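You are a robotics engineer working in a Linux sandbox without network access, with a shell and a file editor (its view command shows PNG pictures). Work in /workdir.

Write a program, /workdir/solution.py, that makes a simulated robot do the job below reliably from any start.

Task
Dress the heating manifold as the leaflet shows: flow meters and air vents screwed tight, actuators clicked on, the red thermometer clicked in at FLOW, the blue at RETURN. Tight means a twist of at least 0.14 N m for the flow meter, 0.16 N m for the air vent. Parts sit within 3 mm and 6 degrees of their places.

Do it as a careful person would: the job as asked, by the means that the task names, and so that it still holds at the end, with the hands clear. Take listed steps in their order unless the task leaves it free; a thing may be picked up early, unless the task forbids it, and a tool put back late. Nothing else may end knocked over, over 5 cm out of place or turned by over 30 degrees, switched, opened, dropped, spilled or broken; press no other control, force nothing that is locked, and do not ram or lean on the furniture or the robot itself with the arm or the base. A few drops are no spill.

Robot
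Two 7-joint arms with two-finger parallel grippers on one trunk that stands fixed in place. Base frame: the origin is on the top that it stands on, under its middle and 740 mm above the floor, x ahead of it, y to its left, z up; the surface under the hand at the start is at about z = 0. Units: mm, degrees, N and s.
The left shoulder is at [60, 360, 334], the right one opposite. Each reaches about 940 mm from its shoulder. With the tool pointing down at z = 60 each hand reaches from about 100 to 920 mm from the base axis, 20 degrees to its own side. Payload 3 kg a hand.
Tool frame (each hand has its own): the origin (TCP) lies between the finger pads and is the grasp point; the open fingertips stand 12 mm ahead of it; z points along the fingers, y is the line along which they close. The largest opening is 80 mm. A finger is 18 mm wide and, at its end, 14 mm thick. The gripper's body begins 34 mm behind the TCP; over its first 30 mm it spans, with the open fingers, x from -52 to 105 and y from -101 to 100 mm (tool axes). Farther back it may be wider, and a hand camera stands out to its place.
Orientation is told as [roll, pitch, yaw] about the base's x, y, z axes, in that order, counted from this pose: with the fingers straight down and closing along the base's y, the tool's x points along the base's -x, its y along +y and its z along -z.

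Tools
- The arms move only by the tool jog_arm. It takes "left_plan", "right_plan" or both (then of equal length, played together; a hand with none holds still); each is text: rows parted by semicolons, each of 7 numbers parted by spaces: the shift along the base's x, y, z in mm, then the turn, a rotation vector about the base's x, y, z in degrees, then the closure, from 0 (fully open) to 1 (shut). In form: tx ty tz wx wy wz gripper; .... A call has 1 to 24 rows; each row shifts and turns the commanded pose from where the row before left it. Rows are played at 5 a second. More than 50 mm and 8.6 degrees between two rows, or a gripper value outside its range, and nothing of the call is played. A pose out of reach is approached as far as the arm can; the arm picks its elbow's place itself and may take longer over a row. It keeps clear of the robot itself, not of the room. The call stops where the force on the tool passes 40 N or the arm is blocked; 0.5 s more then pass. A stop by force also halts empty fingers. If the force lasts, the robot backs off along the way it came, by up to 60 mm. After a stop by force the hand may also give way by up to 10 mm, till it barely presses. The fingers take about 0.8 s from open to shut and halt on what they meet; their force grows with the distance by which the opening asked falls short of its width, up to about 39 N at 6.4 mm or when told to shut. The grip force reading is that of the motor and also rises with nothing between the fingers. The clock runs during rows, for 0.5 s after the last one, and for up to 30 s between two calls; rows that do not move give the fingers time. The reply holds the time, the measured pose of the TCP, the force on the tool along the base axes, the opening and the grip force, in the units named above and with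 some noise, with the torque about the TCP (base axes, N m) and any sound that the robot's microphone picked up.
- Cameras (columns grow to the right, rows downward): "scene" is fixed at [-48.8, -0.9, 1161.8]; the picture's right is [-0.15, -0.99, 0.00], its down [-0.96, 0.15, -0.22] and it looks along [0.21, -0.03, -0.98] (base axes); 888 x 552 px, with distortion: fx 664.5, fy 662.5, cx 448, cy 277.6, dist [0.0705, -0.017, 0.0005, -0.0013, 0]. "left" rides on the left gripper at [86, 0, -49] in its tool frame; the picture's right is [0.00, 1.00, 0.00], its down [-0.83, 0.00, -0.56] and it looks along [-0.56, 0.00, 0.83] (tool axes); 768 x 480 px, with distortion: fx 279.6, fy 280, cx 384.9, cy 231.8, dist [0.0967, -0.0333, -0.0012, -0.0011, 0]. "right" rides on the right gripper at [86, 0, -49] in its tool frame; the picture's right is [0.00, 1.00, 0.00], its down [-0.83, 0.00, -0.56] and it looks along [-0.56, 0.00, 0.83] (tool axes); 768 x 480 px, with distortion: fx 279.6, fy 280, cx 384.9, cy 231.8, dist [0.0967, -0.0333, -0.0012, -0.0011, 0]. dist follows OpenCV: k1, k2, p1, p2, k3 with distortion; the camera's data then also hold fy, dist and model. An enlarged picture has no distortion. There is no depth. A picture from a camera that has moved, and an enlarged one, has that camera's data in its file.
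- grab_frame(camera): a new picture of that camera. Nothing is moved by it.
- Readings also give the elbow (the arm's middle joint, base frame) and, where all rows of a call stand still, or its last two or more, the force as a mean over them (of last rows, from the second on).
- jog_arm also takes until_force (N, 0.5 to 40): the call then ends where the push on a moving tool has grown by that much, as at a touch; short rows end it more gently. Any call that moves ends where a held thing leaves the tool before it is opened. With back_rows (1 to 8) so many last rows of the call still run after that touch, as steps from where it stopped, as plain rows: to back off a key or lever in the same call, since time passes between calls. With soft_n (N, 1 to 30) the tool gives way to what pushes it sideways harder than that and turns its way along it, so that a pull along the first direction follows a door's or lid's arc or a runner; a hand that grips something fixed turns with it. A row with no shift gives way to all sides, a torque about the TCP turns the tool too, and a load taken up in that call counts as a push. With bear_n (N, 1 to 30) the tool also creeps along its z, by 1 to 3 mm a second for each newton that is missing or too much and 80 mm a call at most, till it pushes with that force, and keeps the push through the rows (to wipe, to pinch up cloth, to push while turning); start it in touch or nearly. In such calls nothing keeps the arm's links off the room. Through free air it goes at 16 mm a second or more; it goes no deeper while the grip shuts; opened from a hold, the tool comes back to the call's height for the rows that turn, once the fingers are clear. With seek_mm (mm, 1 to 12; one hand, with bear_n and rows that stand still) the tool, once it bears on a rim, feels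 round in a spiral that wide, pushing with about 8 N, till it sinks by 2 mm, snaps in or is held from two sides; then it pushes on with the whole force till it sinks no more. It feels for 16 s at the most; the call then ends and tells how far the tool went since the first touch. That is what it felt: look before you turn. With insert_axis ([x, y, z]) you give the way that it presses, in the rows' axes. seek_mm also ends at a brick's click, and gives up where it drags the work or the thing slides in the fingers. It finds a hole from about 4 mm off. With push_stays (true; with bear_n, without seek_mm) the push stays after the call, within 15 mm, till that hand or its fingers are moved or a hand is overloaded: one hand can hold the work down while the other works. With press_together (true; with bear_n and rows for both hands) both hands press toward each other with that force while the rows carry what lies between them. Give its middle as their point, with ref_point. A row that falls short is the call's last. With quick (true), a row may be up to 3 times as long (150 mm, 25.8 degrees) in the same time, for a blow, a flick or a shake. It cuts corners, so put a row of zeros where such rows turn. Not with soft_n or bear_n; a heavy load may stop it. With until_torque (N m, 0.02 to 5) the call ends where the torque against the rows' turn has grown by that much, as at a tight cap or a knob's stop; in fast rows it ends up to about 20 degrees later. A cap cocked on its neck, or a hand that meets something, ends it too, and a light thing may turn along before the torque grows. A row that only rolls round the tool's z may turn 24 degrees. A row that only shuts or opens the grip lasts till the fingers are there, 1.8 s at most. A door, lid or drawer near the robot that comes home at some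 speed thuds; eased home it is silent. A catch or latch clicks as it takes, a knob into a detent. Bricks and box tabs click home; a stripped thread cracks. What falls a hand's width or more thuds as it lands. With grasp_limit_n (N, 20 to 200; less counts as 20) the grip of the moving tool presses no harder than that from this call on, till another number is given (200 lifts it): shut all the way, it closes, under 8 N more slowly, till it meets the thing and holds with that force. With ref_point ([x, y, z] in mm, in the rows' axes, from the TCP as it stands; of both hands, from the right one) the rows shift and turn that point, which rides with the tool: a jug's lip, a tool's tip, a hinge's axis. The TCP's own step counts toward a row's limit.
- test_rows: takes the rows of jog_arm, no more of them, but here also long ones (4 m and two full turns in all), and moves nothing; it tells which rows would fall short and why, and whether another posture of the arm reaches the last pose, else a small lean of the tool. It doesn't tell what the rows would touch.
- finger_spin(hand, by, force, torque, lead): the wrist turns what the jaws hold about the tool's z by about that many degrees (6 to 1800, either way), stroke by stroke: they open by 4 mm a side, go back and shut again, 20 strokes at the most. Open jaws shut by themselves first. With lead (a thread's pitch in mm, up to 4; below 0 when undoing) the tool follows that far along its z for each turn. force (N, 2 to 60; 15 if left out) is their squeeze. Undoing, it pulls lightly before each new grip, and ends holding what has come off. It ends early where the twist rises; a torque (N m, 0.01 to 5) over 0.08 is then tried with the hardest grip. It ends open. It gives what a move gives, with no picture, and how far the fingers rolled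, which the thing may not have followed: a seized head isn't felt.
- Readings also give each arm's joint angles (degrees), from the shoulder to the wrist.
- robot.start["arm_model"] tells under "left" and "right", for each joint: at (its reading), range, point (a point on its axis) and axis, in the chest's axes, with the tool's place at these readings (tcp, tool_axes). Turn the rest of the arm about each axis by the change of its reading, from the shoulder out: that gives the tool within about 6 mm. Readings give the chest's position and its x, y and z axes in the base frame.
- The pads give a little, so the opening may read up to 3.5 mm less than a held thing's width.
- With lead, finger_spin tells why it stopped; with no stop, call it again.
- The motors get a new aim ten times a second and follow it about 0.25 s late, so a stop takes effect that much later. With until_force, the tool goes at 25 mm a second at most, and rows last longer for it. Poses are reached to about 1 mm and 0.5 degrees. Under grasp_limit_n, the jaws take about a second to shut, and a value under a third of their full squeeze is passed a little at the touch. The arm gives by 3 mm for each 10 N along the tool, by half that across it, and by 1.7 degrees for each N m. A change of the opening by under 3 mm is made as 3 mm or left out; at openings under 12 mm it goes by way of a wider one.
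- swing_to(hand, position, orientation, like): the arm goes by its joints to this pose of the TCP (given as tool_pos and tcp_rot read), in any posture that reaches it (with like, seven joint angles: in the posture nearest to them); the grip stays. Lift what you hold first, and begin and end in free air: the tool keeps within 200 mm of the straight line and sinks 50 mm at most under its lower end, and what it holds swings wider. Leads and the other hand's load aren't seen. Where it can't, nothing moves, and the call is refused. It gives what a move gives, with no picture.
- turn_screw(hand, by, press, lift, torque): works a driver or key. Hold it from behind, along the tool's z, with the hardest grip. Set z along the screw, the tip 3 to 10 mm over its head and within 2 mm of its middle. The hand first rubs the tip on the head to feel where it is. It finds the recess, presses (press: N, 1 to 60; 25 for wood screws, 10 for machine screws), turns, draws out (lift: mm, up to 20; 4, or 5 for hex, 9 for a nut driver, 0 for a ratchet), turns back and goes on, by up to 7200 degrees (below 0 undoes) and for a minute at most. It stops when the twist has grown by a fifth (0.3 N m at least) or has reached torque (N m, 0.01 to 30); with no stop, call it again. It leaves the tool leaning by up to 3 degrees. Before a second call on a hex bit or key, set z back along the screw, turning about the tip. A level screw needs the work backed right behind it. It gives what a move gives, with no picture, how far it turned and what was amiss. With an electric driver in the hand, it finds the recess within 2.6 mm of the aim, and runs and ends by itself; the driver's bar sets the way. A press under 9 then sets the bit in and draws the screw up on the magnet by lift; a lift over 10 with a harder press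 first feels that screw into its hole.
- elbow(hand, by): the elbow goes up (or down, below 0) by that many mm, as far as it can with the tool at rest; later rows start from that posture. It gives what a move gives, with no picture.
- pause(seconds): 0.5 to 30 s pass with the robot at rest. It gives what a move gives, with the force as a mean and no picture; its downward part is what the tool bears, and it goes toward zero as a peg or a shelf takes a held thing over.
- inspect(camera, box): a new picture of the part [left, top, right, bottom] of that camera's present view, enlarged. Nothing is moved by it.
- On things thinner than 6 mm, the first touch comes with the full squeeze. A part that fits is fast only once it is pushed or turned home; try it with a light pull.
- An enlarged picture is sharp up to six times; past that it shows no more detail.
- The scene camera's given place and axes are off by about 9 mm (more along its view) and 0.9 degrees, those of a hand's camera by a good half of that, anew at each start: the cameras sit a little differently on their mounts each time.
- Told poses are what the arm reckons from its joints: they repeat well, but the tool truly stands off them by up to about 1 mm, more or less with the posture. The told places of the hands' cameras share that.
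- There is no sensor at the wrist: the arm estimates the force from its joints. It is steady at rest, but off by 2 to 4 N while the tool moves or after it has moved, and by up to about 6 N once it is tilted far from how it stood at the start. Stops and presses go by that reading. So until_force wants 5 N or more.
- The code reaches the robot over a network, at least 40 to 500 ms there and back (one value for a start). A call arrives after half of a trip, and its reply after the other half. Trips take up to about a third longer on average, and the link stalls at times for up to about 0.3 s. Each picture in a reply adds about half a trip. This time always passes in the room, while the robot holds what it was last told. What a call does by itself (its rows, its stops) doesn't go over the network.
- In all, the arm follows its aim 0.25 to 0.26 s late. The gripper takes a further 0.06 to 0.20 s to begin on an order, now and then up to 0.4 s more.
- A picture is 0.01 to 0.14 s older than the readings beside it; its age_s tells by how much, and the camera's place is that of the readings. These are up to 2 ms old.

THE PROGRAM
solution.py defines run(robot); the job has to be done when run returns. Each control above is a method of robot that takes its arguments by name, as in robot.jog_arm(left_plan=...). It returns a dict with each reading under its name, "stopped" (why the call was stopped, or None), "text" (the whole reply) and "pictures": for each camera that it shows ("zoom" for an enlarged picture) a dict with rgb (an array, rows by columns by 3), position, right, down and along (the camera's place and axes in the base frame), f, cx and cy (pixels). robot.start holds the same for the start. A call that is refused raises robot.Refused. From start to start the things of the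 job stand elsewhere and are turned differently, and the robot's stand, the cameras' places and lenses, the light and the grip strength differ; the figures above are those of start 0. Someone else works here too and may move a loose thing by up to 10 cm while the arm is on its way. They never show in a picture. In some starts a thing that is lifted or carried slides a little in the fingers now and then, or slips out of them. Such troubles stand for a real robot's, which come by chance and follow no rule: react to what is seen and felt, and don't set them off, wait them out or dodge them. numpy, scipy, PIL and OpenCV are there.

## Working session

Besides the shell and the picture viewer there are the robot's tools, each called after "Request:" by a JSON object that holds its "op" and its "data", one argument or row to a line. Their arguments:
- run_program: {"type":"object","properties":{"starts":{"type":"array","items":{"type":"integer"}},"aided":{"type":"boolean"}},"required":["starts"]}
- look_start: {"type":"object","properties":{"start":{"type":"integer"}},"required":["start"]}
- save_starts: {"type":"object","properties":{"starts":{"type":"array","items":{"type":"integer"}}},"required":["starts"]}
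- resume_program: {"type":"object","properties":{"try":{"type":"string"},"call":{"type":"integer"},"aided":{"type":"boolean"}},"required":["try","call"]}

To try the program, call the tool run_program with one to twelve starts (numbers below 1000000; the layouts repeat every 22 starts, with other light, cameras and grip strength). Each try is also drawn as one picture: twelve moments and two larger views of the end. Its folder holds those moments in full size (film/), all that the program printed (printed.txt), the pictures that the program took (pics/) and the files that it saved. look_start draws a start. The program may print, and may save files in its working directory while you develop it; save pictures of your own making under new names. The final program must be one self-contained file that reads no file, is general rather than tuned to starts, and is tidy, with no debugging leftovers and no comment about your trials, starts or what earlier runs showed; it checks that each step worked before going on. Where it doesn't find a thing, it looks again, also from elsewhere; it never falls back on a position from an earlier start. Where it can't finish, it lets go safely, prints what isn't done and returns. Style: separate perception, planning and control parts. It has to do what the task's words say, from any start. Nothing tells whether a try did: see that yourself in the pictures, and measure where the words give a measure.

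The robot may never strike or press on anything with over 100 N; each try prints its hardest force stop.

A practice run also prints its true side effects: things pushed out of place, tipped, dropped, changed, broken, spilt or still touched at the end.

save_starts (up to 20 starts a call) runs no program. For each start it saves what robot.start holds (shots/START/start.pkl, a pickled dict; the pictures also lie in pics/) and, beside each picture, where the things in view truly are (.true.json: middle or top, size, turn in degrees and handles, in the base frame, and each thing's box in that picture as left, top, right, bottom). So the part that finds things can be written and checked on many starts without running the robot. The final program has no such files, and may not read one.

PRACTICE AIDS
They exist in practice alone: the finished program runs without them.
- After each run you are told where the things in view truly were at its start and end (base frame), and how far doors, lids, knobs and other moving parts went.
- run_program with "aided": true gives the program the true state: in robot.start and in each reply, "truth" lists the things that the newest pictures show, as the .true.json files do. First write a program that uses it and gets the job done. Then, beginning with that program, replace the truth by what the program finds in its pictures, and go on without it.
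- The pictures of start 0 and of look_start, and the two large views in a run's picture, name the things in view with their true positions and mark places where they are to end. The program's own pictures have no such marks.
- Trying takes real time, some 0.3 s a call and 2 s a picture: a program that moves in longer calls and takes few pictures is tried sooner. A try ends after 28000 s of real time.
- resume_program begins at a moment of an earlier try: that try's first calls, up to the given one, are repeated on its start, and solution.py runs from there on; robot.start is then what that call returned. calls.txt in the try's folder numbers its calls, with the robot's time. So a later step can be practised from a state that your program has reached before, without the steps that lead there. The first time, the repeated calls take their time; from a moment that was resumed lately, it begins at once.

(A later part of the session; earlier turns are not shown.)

```bash
cd /workdir; ls; wc -l src/*.py dev/*.py; cat src/00_head.py src/10_shapes.py
```

```text
__pycache__
dev
pics
runs
shots
solution.py
src
start0
v
   177 src/00_head.py
   221 src/10_shapes.py
   247 src/20_view.py
   175 src/30_find.py
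    77 src/40_chain.py
   214 src/45_world.py
   352 src/50_plan.py
   157 src/60_arm.py
   145 src/70_crew.py
   190 src/75_handling.py
    88 src/80_job.py
    32 dev/base.py
     5 dev/collect.py
    18 dev/eval_find.py
    13 dev/eval_held.py
    43 dev/eval_plan.py
    50 dev/fit0.py
    23 dev/fit_manifold.py
    20 dev/held_cases.py
     7 dev/jm.py
     0 dev/lathe_tmp.py
    56 dev/log.py
    45 dev/meas.py
    15 dev/mont.py
    78 dev/off.py
    33 dev/overlay_fix.py
    14 dev/see.py
    36 dev/shape_fit.py
     7 dev/sub.py
    11 dev/t_j.py
    29 dev/t_job.py
    23 dev/t_mech.py
     7 dev/t_pos.py
     6 dev/t_survey.py
    20 dev/t_x.py
    28 dev/why.py
    32 dev/why2.py
    38 dev/x_base.py
  2732 total
"""Dresses a floor heating manifold with two arms, in the order of its leaflet.

Sections: geometry, what the things look like, perception, planning, control, the job.
Lengths are in mm and angles in degrees, in the robot's base frame unless a name says otherwise.
"""
import copy
import itertools
import re
from dataclasses import dataclass, replace
from functools import cache, cached_property

import cv2
import numpy as np
from scipy.optimize import least_squares
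from scipy.spatial.transform import Rotation

# ======================================================================================
# Geometry
# ======================================================================================

EX, EY, UP = np.eye(3)
HANDS = ("left", "right")
TOOL_DOWN = np.diag([-1.0, 1.0, -1.0])


def unit(v):
    v = np.asarray(v, float)
    return v / np.maximum(np.linalg.norm(v, axis=-1, keepdims=True), 1e-12)


def turn(vector):
    """Rotation matrix of a rotation vector."""
    return cv2.Rodrigues(np.radians(np.asarray(vector, float)))[0]


def turns(axis, angles):
    """Rotation matrices about one axis, one for each angle."""
    cross, angles = np.cross(np.eye(3), axis), np.radians(angles)[:, None, None]
    return np.eye(3) + np.sin(angles) * cross + (1 - np.cos(angles)) * (cross @ cross)


def angle_about(axis, a, b):
    """The angle by which a has to turn about an axis to face the way of b."""
    return np.degrees(np.arctan2(np.cross(a, b) @ axis, np.sum(a * b, -1) - (a @ axis) * (b @ axis)))


def turn_vector(matrix):
    return np.degrees(Rotation.from_matrix(matrix).as_rotvec())


def angle_between(a, b):
    return float(np.degrees(np.arccos(np.clip(unit(a) @ unit(b), -1, 1))))


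def turn_onto(a, b):
    """The shortest rotation that takes direction a to direction b."""
    return turn(unit(np.cross(a, b)) * angle_between(a, b))


def direction(heading, tilt=90.0):
    """Unit vector that leans by tilt from the vertical toward heading."""
    h, t = np.radians([heading, tilt])
    return np.array([np.sin(t) * np.cos(h), np.sin(t) * np.sin(h), np.cos(t)])


def heading_of(v):
    return float(np.degrees(np.arctan2(v[1], v[0])))


def ramp(x, low, high):
    """0 at low, 1 at high and linear between them."""
    return np.clip((x - low) / (high - low), 0, 1)


def grid(*axes):
    """All combinations of the given values, one to a row."""
    return np.stack(np.meshgrid(*axes, indexing="ij"), -1).reshape(-1, len(axes)).astype(float)


def span(half, step):
    return np.linspace(-half, half, 2 * int(np.ceil(half / step)) + 1)


class Pose:
    """A rigid placement. The z axis of a part runs from its foot to its top."""

    def __init__(self, p, R=np.eye(3)):
        self.p, self.R = np.array(p, float), np.array(R, float)

    @classmethod
    def along(cls, p, axis):
        side = unit(np.cross(EY if abs(axis[1]) < 0.9 else EX, axis))
        return cls(p, np.column_stack([side, np.cross(axis, side), axis]))

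    @property
    def axis(self):
        return self.R[:, 2]

    def at(self, height):
        return self.p + height * self.axis

    def __call__(self, points):
        return np.asarray(points, float) @ self.R.T + self.p

    def local(self, points):
        return (np.asarray(points, float) - self.p) @ self.R

    def __mul__(self, other):
        return Pose(self(other.p), self.R @ other.R)

    def inverse(self):
        return Pose(-self.p @ self.R, self.R.T)

    def shifted(self, by):
        return Pose(self.p + by, self.R)

    def turned(self, R, about):
        return Pose(about + R @ (self.p - about), R @ self.R)

    def offset_to(self, other):
        """The shift and the rotation vector that lead to another pose."""
        return np.r_[other.p - self.p, turn_vector(other.R @ self.R.T)]

    def is_near(self, other, distance, angle):
        return np.linalg.norm(other.p - self.p) < distance and np.linalg.norm(self.offset_to(other)[3:]) < angle


class Solid:
    """A box, or a cylinder round its z axis, given by its middle and its half sizes."""

    def __init__(self, pose, half, cylinder=False):
        self.pose, self.half, self.cylinder = pose, np.array(half, float), cylinder

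    @classmethod
    def box(cls, x, y, z):
        low, high = np.transpose([x, y, z])
        return cls(Pose((low + high) / 2), (high - low) / 2)

    @classmethod
    def rod(cls, a, b, radius):
        a, b = np.array(a, float), np.array(b, float)
        return cls(Pose.along((a + b) / 2, unit(b - a)), [radius, radius, np.linalg.norm(b - a) / 2], True)

    def moved(self, pose):
        return Solid(pose * self.pose, self.half, self.cylinder)

    def distance(self, points):
        """How far each point lies outside; negative inside."""
        x, y, z = np.abs(self.pose.local(points)).T
        if self.cylinder:
            over = np.array([np.hypot(x, y) - self.half[0], z - self.half[2]])
        else:
            over = np.array([x, y, z]) - self.half[:, None]
        return np.sqrt(np.sum(np.maximum(over, 0) ** 2, 0)) + np.minimum(over.max(0), 0)

    def surface(self, spacing):
        points = grid(*(span(half, spacing) for half in self.half))
        scale = np.abs(points) / self.half
        if self.cylinder:
            points[:, :2] = unit(points[:, :2]) * self.half[0] * scale[:, :2].max(1, keepdims=True)
        return self.pose(points[scale.max(1) > 0.999])

    def first_hit(self, origin, rays):
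        """How far along each ray the solid begins; infinite where the ray misses it."""
        start, rays = self.pose.local(origin), rays @ self.pose.R + 1e-9
        ends = (np.array([-self.half, self.half])[:, None] - start) / rays
        enter, leave = ends.min(0), ends.max(0)
        if self.cylinder:
            flat = np.sum(rays[:, :2] ** 2, 1)
            middle = -(rays[:, :2] @ start[:2]) / flat
            chord = middle ** 2 + (self.half[0] ** 2 - start[:2] @ start[:2]) / flat
            chord = np.sign(chord) * np.sqrt(np.abs(chord))
            enter[:, :2], leave[:, :2] = (middle - chord)[:, None], (middle + chord)[:, None]
        enter, leave = enter.max(1), leave.min(1)
        return np.where((enter < leave) & (leave > 0), enter, np.inf)


# ======================================================================================
# What the things look like
# ======================================================================================

BRASS, RED, BLUE, PALE, PLAIN = range(5)


class Lathe:
    """A solid of revolution. Its outline lists (radius, height, colour of the face that follows),
    from the underside outward, up the wall and inward across the top."""

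    CELL = 0.2

    def __init__(self, outline):
        self.rh = np.array([corner[:2] for corner in outline], float)
        self.colours = np.array([corner[2] for corner in outline])
        self.radius, self.height = self.rh.max(0)
        self.core = np.zeros((int(self.height / self.CELL) + 8, int(self.radius / self.CELL) + 8), np.uint8)
        cv2.fillPoly(self.core, [np.int32(np.round(self.rh / self.CELL + [0, 3]))], 1)
        self.core = cv2.erode(self.core, np.ones((3, 3), np.uint8))
        self.step = np.roll(self.rh, -1, 0) - self.rh
        self.length = np.linalg.norm(self.step, axis=1)
        self.normal = unit(self.step[:, ::-1] * [1, -1])

    def _in_sight(self, points, eye):
        """Which points the solid itself does not hide; all in its own frame."""
        reach = np.arange(0.8, np.hypot(self.height, 2 * self.radius), 1.3)
        probe = points[:, None] + unit(eye - points)[:, None] * reach[:, None]
        col = np.clip(np.hypot(probe[..., 0], probe[..., 1]) / self.CELL + 0.5, 0, self.core.shape[1] - 1)
        row = np.clip(probe[..., 2] / self.CELL + 3.5, 0, self.core.shape[0] - 1)
        return ~self.core[row.astype(int), col.astype(int)].any(1)

    @staticmethod
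    def _points(r, h, phi):
        return np.stack(np.broadcast_arrays(r * np.cos(phi), r * np.sin(phi), h), -1).reshape(-1, 3)

    def edges(self, pose, eye, spacing):
        """Points and tangents of the rims and the silhouette that are seen from eye."""
        eye = pose.local(eye)
        toward, away = np.arctan2(eye[1], eye[0]), max(np.hypot(*eye[:2]), 1e-6)
        points, tangents = [], []
        for (r, h), (dr, dh), (nr, nh), length in zip(self.rh, self.step, self.normal, self.length):
            if r > 0:
                count = max(8, int(2 * np.pi * r / spacing))
                phi = toward + 2 * np.pi * np.arange(count) / count
                points.append(self._points(r, h, phi))
                tangents.append(self._points(1.0, 0.0, phi + np.pi / 2))
            grazing = (nr * r - nh * (eye[2] - h)) / (nr * away) if nr > 0.1 else 2
            if abs(grazing) < 1 and r + dr > 0:
                count = max(1, int(length / spacing))
                t = (np.arange(count) + 0.5) / count
                for phi in toward + np.arccos(grazing) * np.array([1, -1]):
                    points.append(self._points(r + t * dr, h + t * dh, phi))
                    tangents.append(self._points(np.full(count, dr / length), dh / length, phi))
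        points, tangents = np.vstack(points), np.vstack(tangents)
        seen = self._in_sight(points, eye)
        return pose(points[seen]), tangents[seen] @ pose.R.T

    def skin(self, pose, eye, spacing):
        """Points on the coloured faces that are seen from eye, their colours and their apparent areas."""
        eye = pose.local(eye)
        points, colours, areas = [], [], []
        for (r, h), (dr, dh), (nr, nh), length, colour in zip(self.rh, self.step, self.normal, self.length,
                                                              self.colours):
            if colour == PLAIN or r + dr / 2 <= 0:
                continue
            rows, count = max(1, int(length / spacing)), max(8, int(2 * np.pi * (r + dr / 2) / spacing))
            t, phi = grid((np.arange(rows) + 0.5) / rows, 2 * np.pi * np.arange(count) / count).T
            face = self._points(r + t * dr, h + t * dh, phi)
            facing = np.sum(self._points(nr, nh, phi) * unit(eye - face), 1)
            front = facing > 0.25
            points.append(face[front])
            colours.append(np.full(front.sum(), colour))
            areas.append((facing * length / rows * 2 * np.pi * (r + t * dr) / count)[front])
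        points = np.vstack(points)
        seen = self._in_sight(points, eye)
        return pose(points[seen]), np.concatenate(colours)[seen], np.concatenate(areas)[seen]


class Kind(Lathe):
    """One sort of part. Besides standing on its foot it may rest with its axis at the given tilts, the likeliest first.
    It is searched for by its mark: a colour and the height at which there is most of it."""

    def __init__(self, name, count, outline, hull, mark, tilts):
        super().__init__(outline)
        self.name, self.count, self.mark, self.tilts = name, count, mark, tilts
        self.solids = [Solid.rod(low * UP, high * UP, radius) for radius, low, high in hull]

    def resting(self, place, heading=0.0, tilt=0.0):
        """The pose with the middle of the part over a place, and its lowest point at the level of that place."""
        axis = direction(heading, tilt)
        foot = np.array(place, float) - axis * self.height / 2
        foot[2] = place[2] + np.max(self.rh @ [np.hypot(*axis[:2]), -axis[2]])
        return Pose.along(foot, axis)

    def settled(self, tilt):
        """The tilt at which the part comes to rest when it is let go at a tilt."""
        return min((0.0, *self.tilts), key=lambda rest: abs(rest - tilt))

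    def middle(self, pose):
        return pose.at(self.height / 2)


def thermometer(name, colour):
    return Kind(name, 1, [(0, 0, PLAIN), (4, 0, PLAIN), (4, 18, colour), (20, 18, colour), (20, 30.5, colour),
                          (18.5, 32, colour), (16.5, 32, PALE), (0, 32, PLAIN)],
                hull=[(4, 0, 18), (20, 18, 32)], mark=(colour, 28), tilts=(48.4, 90.0, 180.0))


METER = Kind("flow meter", 4, [(0, 12, PLAIN), (8.5, 12, PLAIN), (8.5, 0, BRASS), (12, 0, BRASS), (12, 20, BRASS),
                               (10, 22, BRASS), (8, 22, PALE), (8, 34.7, PLAIN), (8, 38, PALE), (8, 54, PALE),
                               (6, 56, PALE), (0, 56, PLAIN)],
             hull=[(12, 0, 22), (8, 22, 56)], mark=(BRASS, 11), tilts=(96.7,))
VENT = Kind("air vent", 2, [(0, 12, PLAIN), (9, 12, PLAIN), (9, 0, BRASS), (13.5, 0, BRASS), (13.5, 14, BRASS),
                            (16, 16.3, BRASS), (16, 42, BRASS), (13, 46, BRASS), (5, 46, PLAIN), (5, 54, PLAIN),
                            (0, 54, PLAIN)],
            hull=[(16, 0, 46), (5, 46, 54)], mark=(BRASS, 24), tilts=(90.0,))
COLLAR = Kind("locking collar", 4, [(12.6, 0, PLAIN), (17, 0, RED), (17, 16, RED), (13.8, 16, RED), (12.6, 14.8, RED)],
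              hull=[(17, 0, 16)], mark=(RED, 12), tilts=(90.0,))
RING = Kind("adapter ring", 4, [(12.4, 0, PLAIN), (16.5, 0, PALE), (16.5, 11, PALE), (13.4, 11, PALE),
                                (12.4, 10, PALE)],
            hull=[(16.5, 0, 11)], mark=(PALE, 8), tilts=(90.0,))
ACTUATOR = Kind("actuator", 4, [(0, 19, PLAIN), (17, 19, PLAIN), (17, 1.5, PLAIN), (18.5, 0, PALE), (20.5, 0, PALE),
                                (20.5, 46, PALE), (18, 50, PALE), (10.3, 50, BLUE), (10.3, 53, BLUE), (0, 53, PLAIN)],
                hull=[(20.5, 0, 50), (10, 50, 53)], mark=(PALE, 25), tilts=(90.0, 180.0))
DIALS = RED_DIAL, BLUE_DIAL = thermometer("red thermometer", RED), thermometer("blue thermometer", BLUE)
KINDS = (METER, VENT, COLLAR, RED_DIAL, BLUE_DIAL, RING, ACTUATOR)


def stud(radius, height, chamfer):
    return Lathe([(0, 0, PLAIN), (radius, 0, BRASS), (radius, height - chamfer, BRASS),
                  (radius - chamfer, height, BRASS), (0, height, PLAIN)])


class Manifold:
    """The manifold and what stands with it, in a frame on the table under the first RETURN valve."""

    BAR, FLOW, RETURN = 66.5, 90.0, 0.0
    BOARD, RACK = Solid.box((-41, 131), (-255, 110), (-50, 10)), Solid.box((164, 194), (-42, 62), (-50, 24))
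    CIRCUITS, VENT_END, WELL_END = (0.0, -50.0, -100.0, -150.0), -215.0, 69.0
    METER_STUD, VENT_STUD, VALVE = stud(7.75, 10.4, 1), stud(8.5, 10.4, 1), stud(12, 12.5, 1.5)
    WELL = Lathe([(4.4, 0, PLAIN), (9, 0, BRASS), (9, 19.6, BRASS), (5.85, 19.6, PLAIN), (4.4, 18.2, PLAIN)])
    MIDDLE = np.array([45.0, -70.0, BAR])

    def __init__(self, pose):
        self.pose = pose

    def on_bar(self, bar, y, height=0.0):
        return self.pose * Pose([bar, y, self.BAR + height])

    @property
    def fittings(self):
        """The turned brass fittings on the bars, each with its pose."""
        rows = [(self.METER_STUD, self.FLOW, y) for y in self.CIRCUITS]
        rows += [(self.VALVE, self.RETURN, y) for y in self.CIRCUITS]
        for bar in (self.FLOW, self.RETURN):
            rows += [(self.VENT_STUD, bar, self.VENT_END), (self.WELL, bar, self.WELL_END)]
        return [(shape, self.on_bar(bar, y)) for shape, bar, y in rows]

    @cached_property
    def solids(self):
        """Board, bars, ball valves, the thermometers' rack and the two walls of the corner."""
        own = [self.BOARD, self.RACK,
               Solid.box((435, 900), (-900, 1500), (-50, 2000)), Solid.box((-900, 900), (-1200, -660), (-50, 2000))]
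        for bar in (self.FLOW, self.RETURN):
            own += [Solid.box((bar - 16, bar + 16), (-233, 101), (10, self.BAR)),
                    Solid.box((bar - 19, bar + 19), (40, 101), (10, self.BAR - 2))]
        return [solid.moved(self.pose) for solid in own]

    def ground(self, point):
        """The place under a point where a part would rest: on the board, in a hole of the rack or on the table."""
        local = self.pose.local([[*point[:2], 0]])
        level = 10.0 if self.BOARD.distance(local)[0] < 0 else 6.0 if self.RACK.distance(local)[0] < 0 else 0.0
        return np.array([*point[:2], level])

    def on_table(self, points):
        """Which points lie over the table between the robot's stand and the walls."""
        x, y, _ = np.moveaxis(self.pose.local(points), -1, 0)
        return (points[..., 0] > -20) & (x < 425) & (y > -655) & (y < 640)


class Leaflet:
    """The sloping sheet, in a frame at the middle of its foot with z up the slope."""

    width, height = 430.0, 308.0
    USUAL = Pose([234, -44, 0], turn(30 * EY))

    @classmethod
    def solid(cls, pose, wider=0.0):
        half = cls.width / 2 + wider
        return Solid.box((0, 150), (-half, half), (-90, cls.height + 4)).moved(pose)

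    @classmethod
    def edges(cls, pose, eye, spacing):
        foot, side = span(cls.width / 2, 4 * spacing), np.arange(0, cls.height / 2, 4 * spacing)
        points = np.vstack([grid([0], foot, [0]), grid([0], [-cls.width / 2, cls.width / 2], side)])
        return pose(points), np.repeat([EY, UP], [len(foot), 2 * len(side)], 0) @ pose.R.T


# The gripper in its tool frame, and the robot's own stand in the base frame.
HAND_CAMERA = Pose([86, 0, -49], np.column_stack([EY, unit([-0.827, 0, -0.562]), unit([-0.562, 0, 0.827])]))
HAND = [Solid.box((-21, 21), (-101, 101), (-108, -34)), Solid.box((-52, -21), (-23, 23), (-82, -45)),
        Solid.box((-13, 13), (-13, 13), (-25, 2)).moved(HAND_CAMERA),
        Solid.box((21, 87), (-13, 13), (-108, -64)), Solid.rod([0, 0, -108], [0, 0, -210], 50)]
STAND = [Solid.rod([0, 0, -50], [0, 0, 60], 48), Solid.box((-60, 65), (-24, 24), (60, 130)),
         Solid.rod([0, 0, 130], [0, 0, 1300], 30),
         *(solid.moved(Pose([60, y, 0])) for y in (360, -360)
           for solid in (Solid.box((-155, 28), (-95, 95), (-50, 20)), Solid.box((-155, 0), (-75, 75), (0, 130)),
                         Solid.rod(-50 * UP, 70 * UP, 74), Solid.rod(70 * UP, 400 * UP, 64)))]
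# The room round the arms' bases into which the robot does not let a hand go.
KEEP_OUT = [Solid.rod([60, y, -50], [60, y, 440], 102) for y in (360, -360)]


def fingers(opening):
    half = opening / 2
    return [Solid.box((-x, x), sorted((side * half, side * (half + thick))), z)
            for side in (1, -1)
            for x, thick, z in ((9, 15, (-6, 12)), (10, 18, (-14, -6)), (10, 22, (-23, -14)), (11, 27, (-34, -23)))]
```

```bash
cd /workdir; cat src/20_view.py
```

```text
# ======================================================================================
# Perception
# ======================================================================================


class Camera:
    """What is learnt about a hand camera: its error on the mount and the colour that the table has for it."""

    def __init__(self):
        self.error = Pose(np.zeros(3))
        self.table = None


class View:
    """One picture, the camera's place and the known solids that may hide things in it."""

    def __init__(self, picture, camera, screens=()):
        self.rgb, self.camera, self.screens = picture["rgb"], camera, list(screens)
        axes = np.transpose([picture["right"], picture["down"], picture["along"]])
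        self.told = Pose(picture["position"], Rotation.from_matrix(axes).as_matrix())
        self.focal = np.array([picture["f"], picture.get("fy", picture["f"])])
        self.centre = np.array([picture["cx"], picture["cy"]])
        self.lens = np.array(picture.get("dist", np.zeros(5)), float)
        self.size = np.array(self.rgb.shape[1::-1])
        self.smoothed = {}

    @property
    def pose(self):
        return self.told * self.camera.error

    def image(self, local):
        """Pixels of points that are given in the camera's frame."""
        depth = np.maximum(local[..., 2], 1.0)
        x, y = local[..., 0] / depth, local[..., 1] / depth
        k1, k2, p1, p2, k3 = self.lens
        r2 = np.minimum(x * x + y * y, 2.6)
        gain = 1 + r2 * (k1 + r2 * (k2 + r2 * k3))
        bent = [x * gain + 2 * p1 * x * y + p2 * (r2 + 2 * x * x), y * gain + 2 * p2 * x * y + p1 * (r2 + 2 * y * y)]
        return np.stack(bent, -1) * self.focal + self.centre

    def rays(self, pixels):
        matrix = np.array([[self.focal[0], 0, self.centre[0]], [0, self.focal[1], self.centre[1]], [0, 0, 1]])
        flat = cv2.undistortPoints(np.reshape(pixels, (-1, 1, 2)).astype(float), matrix, self.lens)[:, 0]
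        return np.c_[flat, np.ones(len(flat))] @ self.pose.R.T

    def on_level(self, pixels, z):
        rays = self.rays(pixels)
        return self.pose.p + rays * ((z - self.pose.p[2]) / np.minimum(rays[:, 2:], -1e-6))

    def scale(self, point):
        """Pixels to the millimetre at a point."""
        return self.focal[0] / max(self.pose.local(point)[2], 1.0)

    def behind(self, solids):
        """The same picture, with more things that may hide parts of it."""
        view = copy.copy(self)
        view.screens = self.screens + list(solids)
        vars(view).pop("depth", None)
        return view

    @cached_property
    def depth(self):
        """How far the sight is free, at every fourth pixel."""
        columns, rows = (np.arange(2, size, 4) for size in self.size)
        rays, free = self.rays(grid(rows, columns)[:, ::-1]), np.full(len(rows) * len(columns), 1e4)
        for solid in self.screens:
            free = np.minimum(free, solid.first_hit(self.pose.p, rays))
        return cv2.erode(free.reshape(len(rows), -1).astype(np.float32), np.ones((3, 3)))

    def look(self, points):
        """The pixels of points, and whether each is in sight."""
        local = self.pose.local(points)
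        pixels = self.image(local)
        cell = np.clip(pixels, 0, self.size - 1).astype(int) // 4
        inside = np.all((pixels > 5) & (pixels < self.size - 6), -1) & (local[..., 2] > 20)
        return pixels, inside & (local[..., 2] < self.depth[cell[..., 1], cell[..., 0]] + 6)

    def tones(self, blur):
        """Logarithms of brightness, of red over green and of green over blue."""
        blur = round(max(blur, 0.6) * 2) / 2
        if blur not in self.smoothed:
            mix = np.array([[0.2, 0.4, 0.1], [1, -1, 0], [0, 1, -1]], np.float32)
            self.smoothed[blur] = cv2.GaussianBlur(np.log(self.rgb + np.float32(12)) @ mix.T, (0, 0), blur)
        return self.smoothed[blur]

    @cached_property
    def colours(self):
        """For each pixel, how much it looks like BRASS, RED, BLUE and PALE; the table is the reference."""
        red, yellow = np.moveaxis(self.tones(1)[..., 1:] - self.camera.table, -1, 0)
        is_red, is_blue = ramp(red - 0.3 * yellow, 0.2, 0.45), ramp(red + yellow, -0.7, -0.95)
        is_brass = ramp(yellow, 0.12, 0.35) * (1 - is_red)
        is_pale = ramp(red + yellow, -0.1, -0.25) * (1 - is_blue) * (1 - is_red)
        return np.dstack([is_brass, is_red, is_blue, is_pale]).astype(np.float32)


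def sample(image, pixels):
    flat = pixels.reshape(-1, pixels.shape[-2], 2).astype(np.float32)
    values = cv2.remap(image, flat, None, cv2.INTER_LINEAR, borderMode=cv2.BORDER_REPLICATE)
    return values.reshape(*pixels.shape[:-1], -1)


def learn_table(camera, views):
    """Most of the ground in front of the robot is bare table."""
    ground = grid(np.arange(150, 600, 10), np.arange(-550, 550, 10), [0])
    tones = []
    for view in views:
        pixels, seen = view.look(ground)
        tones.append(sample(view.tones(1), pixels)[seen, 1:])
    camera.table = np.median(np.vstack(tones), 0)


def across(view, points, tangents):
    """Unit vectors in the picture at right angles to an outline."""
    ahead, here = (view.image(view.pose.local(p)) for p in (points + 0.1 * tangents, points))
    return unit(ahead - here)[:, ::-1] * [1, -1]


def match_edges(view, shape, pose, reach):
    """Pairs points of a shape's outline with the nearest clear edges in the picture."""
    scale = view.scale(pose.at(shape.height / 2))
    points, tangents = shape.edges(pose, view.pose.p, max(1.0, 1.5 / scale))
    pixels, seen = view.look(points)
    if seen.sum() < 10:
        return None
    points, pixels, normals = points[seen], pixels[seen], across(view, points[seen], tangents[seen])
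    reach = max(reach * scale, 1.0)
    steps = np.arange(-np.ceil(2 * reach) - 2, np.ceil(2 * reach) + 3) / 2
    line = pixels[:, None] + normals[:, None] * steps[:, None]
    beside = normals[:, None, ::-1] * [1, -1] * max(0.4 * scale, 0.7)
    tones = view.tones(min(0.4 * scale, 1.5))
    profile = sum(sample(tones, line + side * beside) for side in (-1, 0, 1)) / 3
    slope = np.linalg.norm(profile[:, 2:] - profile[:, :-2], axis=2)
    before, here, after, steps = slope[:, :-2], slope[:, 1:-1], slope[:, 2:], steps[2:-2]
    merit = np.minimum(here, 0.3) * ((here > before) & (here >= after)) * np.exp(-(steps / reach) ** 2)
    best = np.arange(len(points)), merit.argmax(1)
    bend = np.minimum(before[best] - 2 * here[best] + after[best], -1e-9)
    found = pixels + normals * (steps[best[1]] + 0.25 * (before[best] - after[best]) / bend)[:, None]
    clear = merit[best] > 0.012
    return pose.local(points[clear]), normals[clear], found[clear], reach


def fit(arrange, spreads, reaches):
    """Finds the numbers with which outlines lie best on the edges in their pictures.

    arrange(numbers) lists (view, shape, pose); the numbers start at zero and are expected within spreads."""
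    spreads, numbers = np.array(spreads, float), np.zeros(len(spreads))
    for reach in reaches:
        matches = [match_edges(*sighting, reach) for sighting in arrange(numbers)]

        def misses(trial):
            rows = [np.zeros(0)]
            for (view, _, pose), match in zip(arrange(trial), matches):
                if match:
                    points, normals, found, pixels = match
                    rows.append(np.sum((view.image(view.pose.local(pose(points))) - found) * normals, 1) / pixels)
            return np.concatenate(rows) * 2.5

        miss = misses(numbers)
        slopes = np.column_stack([(misses(numbers + step) - miss) / 0.01 for step in np.diag(spreads) * 0.01])
        change = np.zeros(len(spreads))
        for _ in range(4):
            weighted = slopes.T / (1 + (miss + slopes @ change) ** 2) / 10
            change = -np.linalg.solve(weighted @ slopes + np.eye(len(change)), weighted @ miss + numbers / spreads)
        numbers = numbers + change * spreads
    return numbers


def flat_pose(x, y, heading):
    return Pose([x, y, 0], turn(heading * UP))


def find_manifold(views):
    """Slides the pattern of brass fittings and bare steel over the pictures."""
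    plain = Manifold(Pose(-Manifold.MIDDLE * [1, 1, 0]))
    brass = np.array([pose.at(shape.height / 2) for shape, pose in plain.fittings])
    steel = plain.pose(grid([plain.RETURN, plain.FLOW], [25, -25, -75, -125, -185], [plain.BAR]))
    xs, ys = np.arange(0, 720, 3.0), np.arange(-600, 600, 3.0)
    maps = []
    for colour, level in ((BRASS, brass[0, 2]), (PALE, plain.BAR)):
        looks = [(view, *view.look(grid(xs, ys, [level]).reshape(len(xs), -1, 3))) for view in views]
        total = sum(sample(view.colours, pixels)[..., colour] * seen for view, pixels, seen in looks)
        maps.append(cv2.GaussianBlur(total / (sum(seen for *_, seen in looks) + 0.1), (0, 0), 1.5).astype(np.float32))
    best = (0.0, None)
    for heading in span(60, 3):
        score = 1.0
        for image, points in zip(maps, (brass, steel)):
            shifts = np.round(flat_pose(0, 0, heading)(points)[:, :2] / 3).astype(int)
            score = score * sum(np.roll(image, -shift, (0, 1)) for shift in shifts) / len(shifts)
        i, j = np.unravel_index(score.argmax(), score.shape)
        if score[i, j] > best[0]:
            best = (score[i, j], flat_pose(xs[i], ys[j], heading) * plain.pose)
    return Manifold(best[1]) if best[0] > 0.3 else None


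def align_view(view, manifold):
    """The shift of the manifold over the table with which its fittings look most like brass in one view."""
    shifts = grid(span(18, 1.5), span(18, 1.5), [0])
    score = np.zeros(len(shifts))
    for shape, pose in manifold.fittings:
        points, _, areas = shape.skin(pose, view.pose.p, 4.0)
        pixels, seen = view.look(points + shifts[:, None])
        score += (sample(view.colours, pixels)[..., BRASS] * seen) @ areas
    return shifts[score.argmax()]


def calibrate(camera, views, manifold):
    """Finds the error of one camera's mount together with the manifold's exact pose."""
    feet = np.array([pose.p for _, pose in manifold.fittings])
    views = [view for view in views if view.look(feet + 10 * UP)[1].sum() >= 4]
    targets = [unit(view.pose.local(feet + align_view(view, manifold))) for view in views]
    spreads = np.array([10, 10, 3, 6, 6, 6, 0.7, 0.7, 0.7])

    def arrange(numbers):
        camera.error = Pose(numbers[3:6], turn(numbers[6:]))
        return Manifold(manifold.pose * flat_pose(*numbers[:3]))

    def misses(numbers):
        points = np.array([pose.p for _, pose in arrange(numbers).fittings])
        rows = [(unit(view.pose.local(points)) - target).ravel() * 100 for view, target in zip(views, targets)]
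        return np.concatenate([*rows, numbers / spreads])

    rough = least_squares(misses, np.zeros(len(spreads)), loss="soft_l1").x

    def sightings(numbers):
        fittings = arrange(rough + numbers).fittings
        return [(view, shape, pose) for view in views for shape, pose in fittings]

    return arrange(rough + fit(sightings, spreads, (3, 2.5, 2, 1.5, 1, 0.7, 0.7)))


def find_leaflet(views, manifold):
    """The leaflet stands behind the manifold, more or less to one side."""
    usual = manifold.pose * Leaflet.USUAL
    ys = span(600, 2)
    strip = usual(grid([0], ys, [10, 25, 40, 55]).reshape(len(ys), -1, 3))
    looks = [(view, *view.look(strip)) for view in views]
    pale = sum(np.sum((sample(view.colours, pixels)[..., PALE] - 0.5) * seen, 1) for view, pixels, seen in looks)
    pale /= sum(seen.sum(1) for *_, seen in looks) + 0.1
    rough = usual * Pose(EY * ys[np.convolve(pale, np.ones(int(Leaflet.width / 2)), "same").argmax()])

    def place(numbers):
        return rough.turned(turn(numbers[2] * UP), rough.p).shifted([*numbers[:2], 0])

    return place(fit(lambda numbers: [(view, Leaflet, place(numbers)) for view in views], (10, 10, 3), (12, 8, 5, 3)))
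```

```bash
cd /workdir; cat src/30_find.py
```

```text
LIKELY = 0.45
IN_PLACE = np.zeros((1, 3))


def colour_match(view, kind, pose, shifts):
    """For each shift of a pose: how well the part's faces have their colours, and how much of them is in sight."""
    points, colours, areas = kind.skin(pose, view.pose.p, 3.5)
    pixels, seen = view.look(points + shifts[:, None])
    agree = np.take_along_axis(sample(view.colours, pixels), colours[None, :, None], 2)[..., 0]
    weights = seen * areas / np.sqrt(np.bincount(colours, areas))[colours]
    return np.sum(agree * weights, 1) / (weights.sum(1) + 1e-6), seen @ areas / areas.sum()


def edge_match(view, kind, pose, shifts, tolerance):
    """For each shift of a pose: how much of the part's outline lies on edges of the picture."""
    points, tangents = kind.edges(pose, view.pose.p, 3.5)
    pixels, seen = view.look(points + shifts[:, None])
    scale = view.scale(kind.middle(pose))
    blur = max(tolerance * scale, 1.0)
    normals = across(view, points, tangents) * 1.3 * blur
    tones = view.tones(blur * 0.8)
    over, along = (np.linalg.norm(sample(tones, pixels + way) - sample(tones, pixels - way), axis=2)
                   for way in (normals, normals[:, ::-1] * [1, -1]))
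    flat = pixels[len(shifts) // 2] / scale
    weights = seen / np.sum(ramp(np.linalg.norm(flat - flat[:, None], axis=2), 3, 0), 1)
    return np.sum(ramp(over - 2 * along, 0.01, 0.1) * weights, 1) / (weights.sum(1) + 1e-6)


def likeness(view, kind, pose, shifts=IN_PLACE, tolerance=0.7):
    """For each shift of a pose: how well the picture shows the part there (0 to 1), and how much of it is in sight."""
    colour, in_sight = colour_match(view, kind, pose, shifts)
    return np.sqrt(colour * edge_match(view, kind, pose, shifts, tolerance)), in_sight


def best_views(views, kind, pose, count):
    """The views that show most of a part, and show it largest."""
    probes = pose(grid([-kind.radius, kind.radius], [-kind.radius, kind.radius], [0.3, 0.9]) * [0.7, 0.7, kind.height])
    merits = []
    for view in views:
        steep = unit(view.pose.p - pose.p)[2]
        merits.append(view.look(probes)[1].mean() ** 3 * view.scale(pose.p) * ramp(steep, 0.2, 0.8))
    return [views[i] for i in np.argsort(merits)[::-1][:count] if merits[i] > 0.25 * max(merits) > 0]


def judge(views, kind, pose, shifts=IN_PLACE, tolerance=0.7):
    """The likeness over several views, for each shift."""
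    if not views:
        return np.zeros(len(shifts))
    scores, weights = np.moveaxis([likeness(view, kind, pose, shifts, tolerance) for view in views], 1, 0)
    return np.sum(scores * weights ** 2, 0) / np.maximum(np.sum(weights ** 2, 0), 0.3 * len(views))


def refine(views, shape, pose, spreads, reaches, frame=np.eye(3)):
    """Fits a pose to the pictures. The spreads are those of its shift and its turn, in the axes of frame."""
    middle = pose.at(shape.height / 2)

    def place(numbers):
        return pose.turned(turn(frame @ numbers[3:]), middle).shifted(frame @ numbers[:3])

    return place(fit(lambda numbers: [(view, shape, place(numbers)) for view in views], spreads, reaches))


def refine_resting(views, kind, pose, manifold, reaches=(2.5, 1.8, 1.2, 0.8)):
    """Fits a part that rests on the ground. Only a thermometer may lean on something at an angle of its own."""
    tilt = kind.settled(angle_between(pose.axis, UP))
    if 20 < tilt < 70:
        return refine(views, kind, pose, (4, 4, 2, 8, 8, 10), reaches)
    fitted = refine(views, kind, pose, (4, 4, 0.4, 0.4, 0.4, 10), reaches)
    return kind.resting(manifold.ground(kind.middle(fitted)), heading_of(fitted.axis), tilt)


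def colour_peaks(views, colour, level, size, cells):
    """The cells over which the views agree most on a colour at some height."""
    total, count = np.zeros((2, *cells.shape[:2]), np.float32)
    for view in views:
        pixels, seen = view.look(cells + level * UP)
        total += sample(view.colours, pixels)[..., colour] * seen
        count += seen
    pitch = np.linalg.norm(cells[0, 0] - cells[0, 1])
    share = cv2.GaussianBlur(total / np.maximum(count, 1), (0, 0), 0.75 * size / pitch)
    return cells[(share >= cv2.dilate(share, np.ones((7, 7)))) & (share > 0.08)]


def guesses(views, kind, tilt, manifold, cells):
    """Rough poses of what might be parts of a kind that rest at a tilt."""
    colour, height = kind.mark
    shifts = grid(*[span(max(8, 0.7 * kind.radius), 2)] * 2, [0])
    poses = [kind.resting(np.zeros(3), heading, tilt) for heading in range(0, 360 if tilt % 180 else 1, 15)]
    for peak in colour_peaks(views, colour, poses[0].at(height)[2], kind.radius, cells):
        placed = [pose.shifted(manifold.ground(peak) - pose.at(height) * [1, 1, 0]) for pose in poses]
        chosen = best_views(views, kind, placed[0], 2)
        if judge(chosen, kind, placed[0], shifts, 2.0).max() < 0.15:
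            continue
        scores = np.array([judge(chosen, kind, pose, shifts, 1.5) for pose in placed])
        best = scores.max(1)
        for i in np.argsort(best)[::-1]:
            if best[i] > max(0.3, 0.8 * best.max()) and best[i] >= max(best[i - 1], best[(i + 1) % len(best)]):
                yield placed[i].shifted(shifts[scores[i].argmax()])


def sunk_in(kind, pose, solids):
    """Whether a part would stand inside one of the solids."""
    core = pose(np.outer([kind.mark[1], 0.75 * kind.height], UP))
    return any(solid.distance(core).min() < 4 for solid in solids)


def find_parts(views, manifold, kinds, middle, reach, taken):
    """Lists (score, kind, pose) for the loose parts near a place and outside the taken room, the surest first."""
    xs, ys = (middle[i] + span(reach[i], 3) for i in range(2))
    cells = grid(xs, ys, [0]).reshape(len(xs), len(ys), 3)
    found = []
    for kind, tilt in ((kind, tilt) for kind in kinds for tilt in (0.0, *kind.tilts)):
        for pose in guesses(views, kind, tilt, manifold, cells):
            if manifold.on_table(pose.p) and not sunk_in(kind, pose, taken):
                chosen = best_views(views, kind, pose, 4)
                pose = refine_resting(chosen, kind, pose, manifold)
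                found.append((float(judge(chosen, kind, pose)[0]), kind, pose))
    kept, taken = [], list(taken)
    for score, kind, pose in sorted(found, key=lambda entry: -entry[0]):
        if score > LIKELY and not sunk_in(kind, pose, taken):
            kept.append((score, kind, pose))
            taken += [solid.moved(pose) for solid in kind.solids]
    return kept


def is_gone(views, kind, pose):
    """Whether the pictures have a good sight of a part's place and do not show it there."""
    clear = [view for view in best_views(views, kind, pose, 3)
             if likeness(view, kind, pose)[1][0] > 0.9 and view.scale(pose.p) > 0.7]
    shifts = grid(span(3, 1.5), span(3, 1.5), [0])
    return bool(clear) and max(judge([view], kind, pose, shifts).max() for view in clear) < 0.8 * LIKELY


def locate_resting(views, kind, pose, manifold):
    """The exact pose of a part that rests about where it is expected, and how sure that is."""
    shifts = grid(span(6, 1), span(6, 1), [0])
    pose = pose.shifted(shifts[judge(views, kind, pose, shifts, 1.0).argmax()])
    pose = refine_resting(views, kind, pose, manifold, (2, 1.5, 1, 0.7, 0.5))
    return pose, float(judge(views, kind, pose, tolerance=0.5)[0])


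def locate_held(view, kind, pose, tool):
    """The exact pose of a part between the fingers, where it may have slid or swung, and how sure that is.
    A grey part is told by its outline alone, since what lies behind it is often grey as well."""

    def merit(candidate, shifts, tolerance):
        colour = 1.0 if kind.mark[0] == PALE else colour_match(view, kind, candidate, shifts)[0]
        slide = np.linalg.norm(kind.middle(candidate) + shifts - kind.middle(pose), axis=1)
        return (np.sqrt(colour) * edge_match(view, kind, candidate, shifts, tolerance)
                - slide / 80 - angle_between(candidate.axis, pose.axis) / 150)

    shifts, starts = grid(span(8, 1), [0], span(11, 1)) @ tool.R.T, []
    for swing in span(20, 5):
        swung = pose.turned(turn(swing * tool.R[:, 1]), tool.p)
        merits = merit(swung, shifts, 0.7)
        starts.append((merits.max(), swung.shifted(shifts[merits.argmax()])))
    starts = [pose] + [start for _, start in sorted(starts, key=lambda entry: -entry[0])[:4]]
    fits = [refine([view], kind, start, (3, 0.7, 3, 0.7, 4, 0.7), (2, 1.5, 1, 0.7, 0.5, 0.4), tool.R) for start in starts]
    best = max(fits, key=lambda fitted: merit(fitted, IN_PLACE, 0.3)[0])
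    return best, float(edge_match(view, kind, best, IN_PLACE, 0.4)[0])


def locate_guide(view, shape, pose):
    """The shift over the table that puts a stud, a well or a fitted part where the picture shows it."""
    return refine([view], shape, pose, (1.5, 1.5, 0.1, 0.1, 0.1, 0.1), (2, 1.5, 1, 0.7, 0.5)).p - pose.p


def locate_fitted(view, kind, pose):
    """The pose of a part on its guide, where it may stand too high, and how sure that is."""
    rises = grid([0], [0], np.arange(-2, 16, 0.5))
    pose = pose.shifted(rises[judge([view], kind, pose, rises, 0.5).argmax()])
    pose = refine([view], kind, pose, (0.3, 0.3, 2, 1, 1, 0.1), (1.2, 0.8, 0.6, 0.4))
    return pose, float(judge([view], kind, pose, tolerance=0.5)[0])
```

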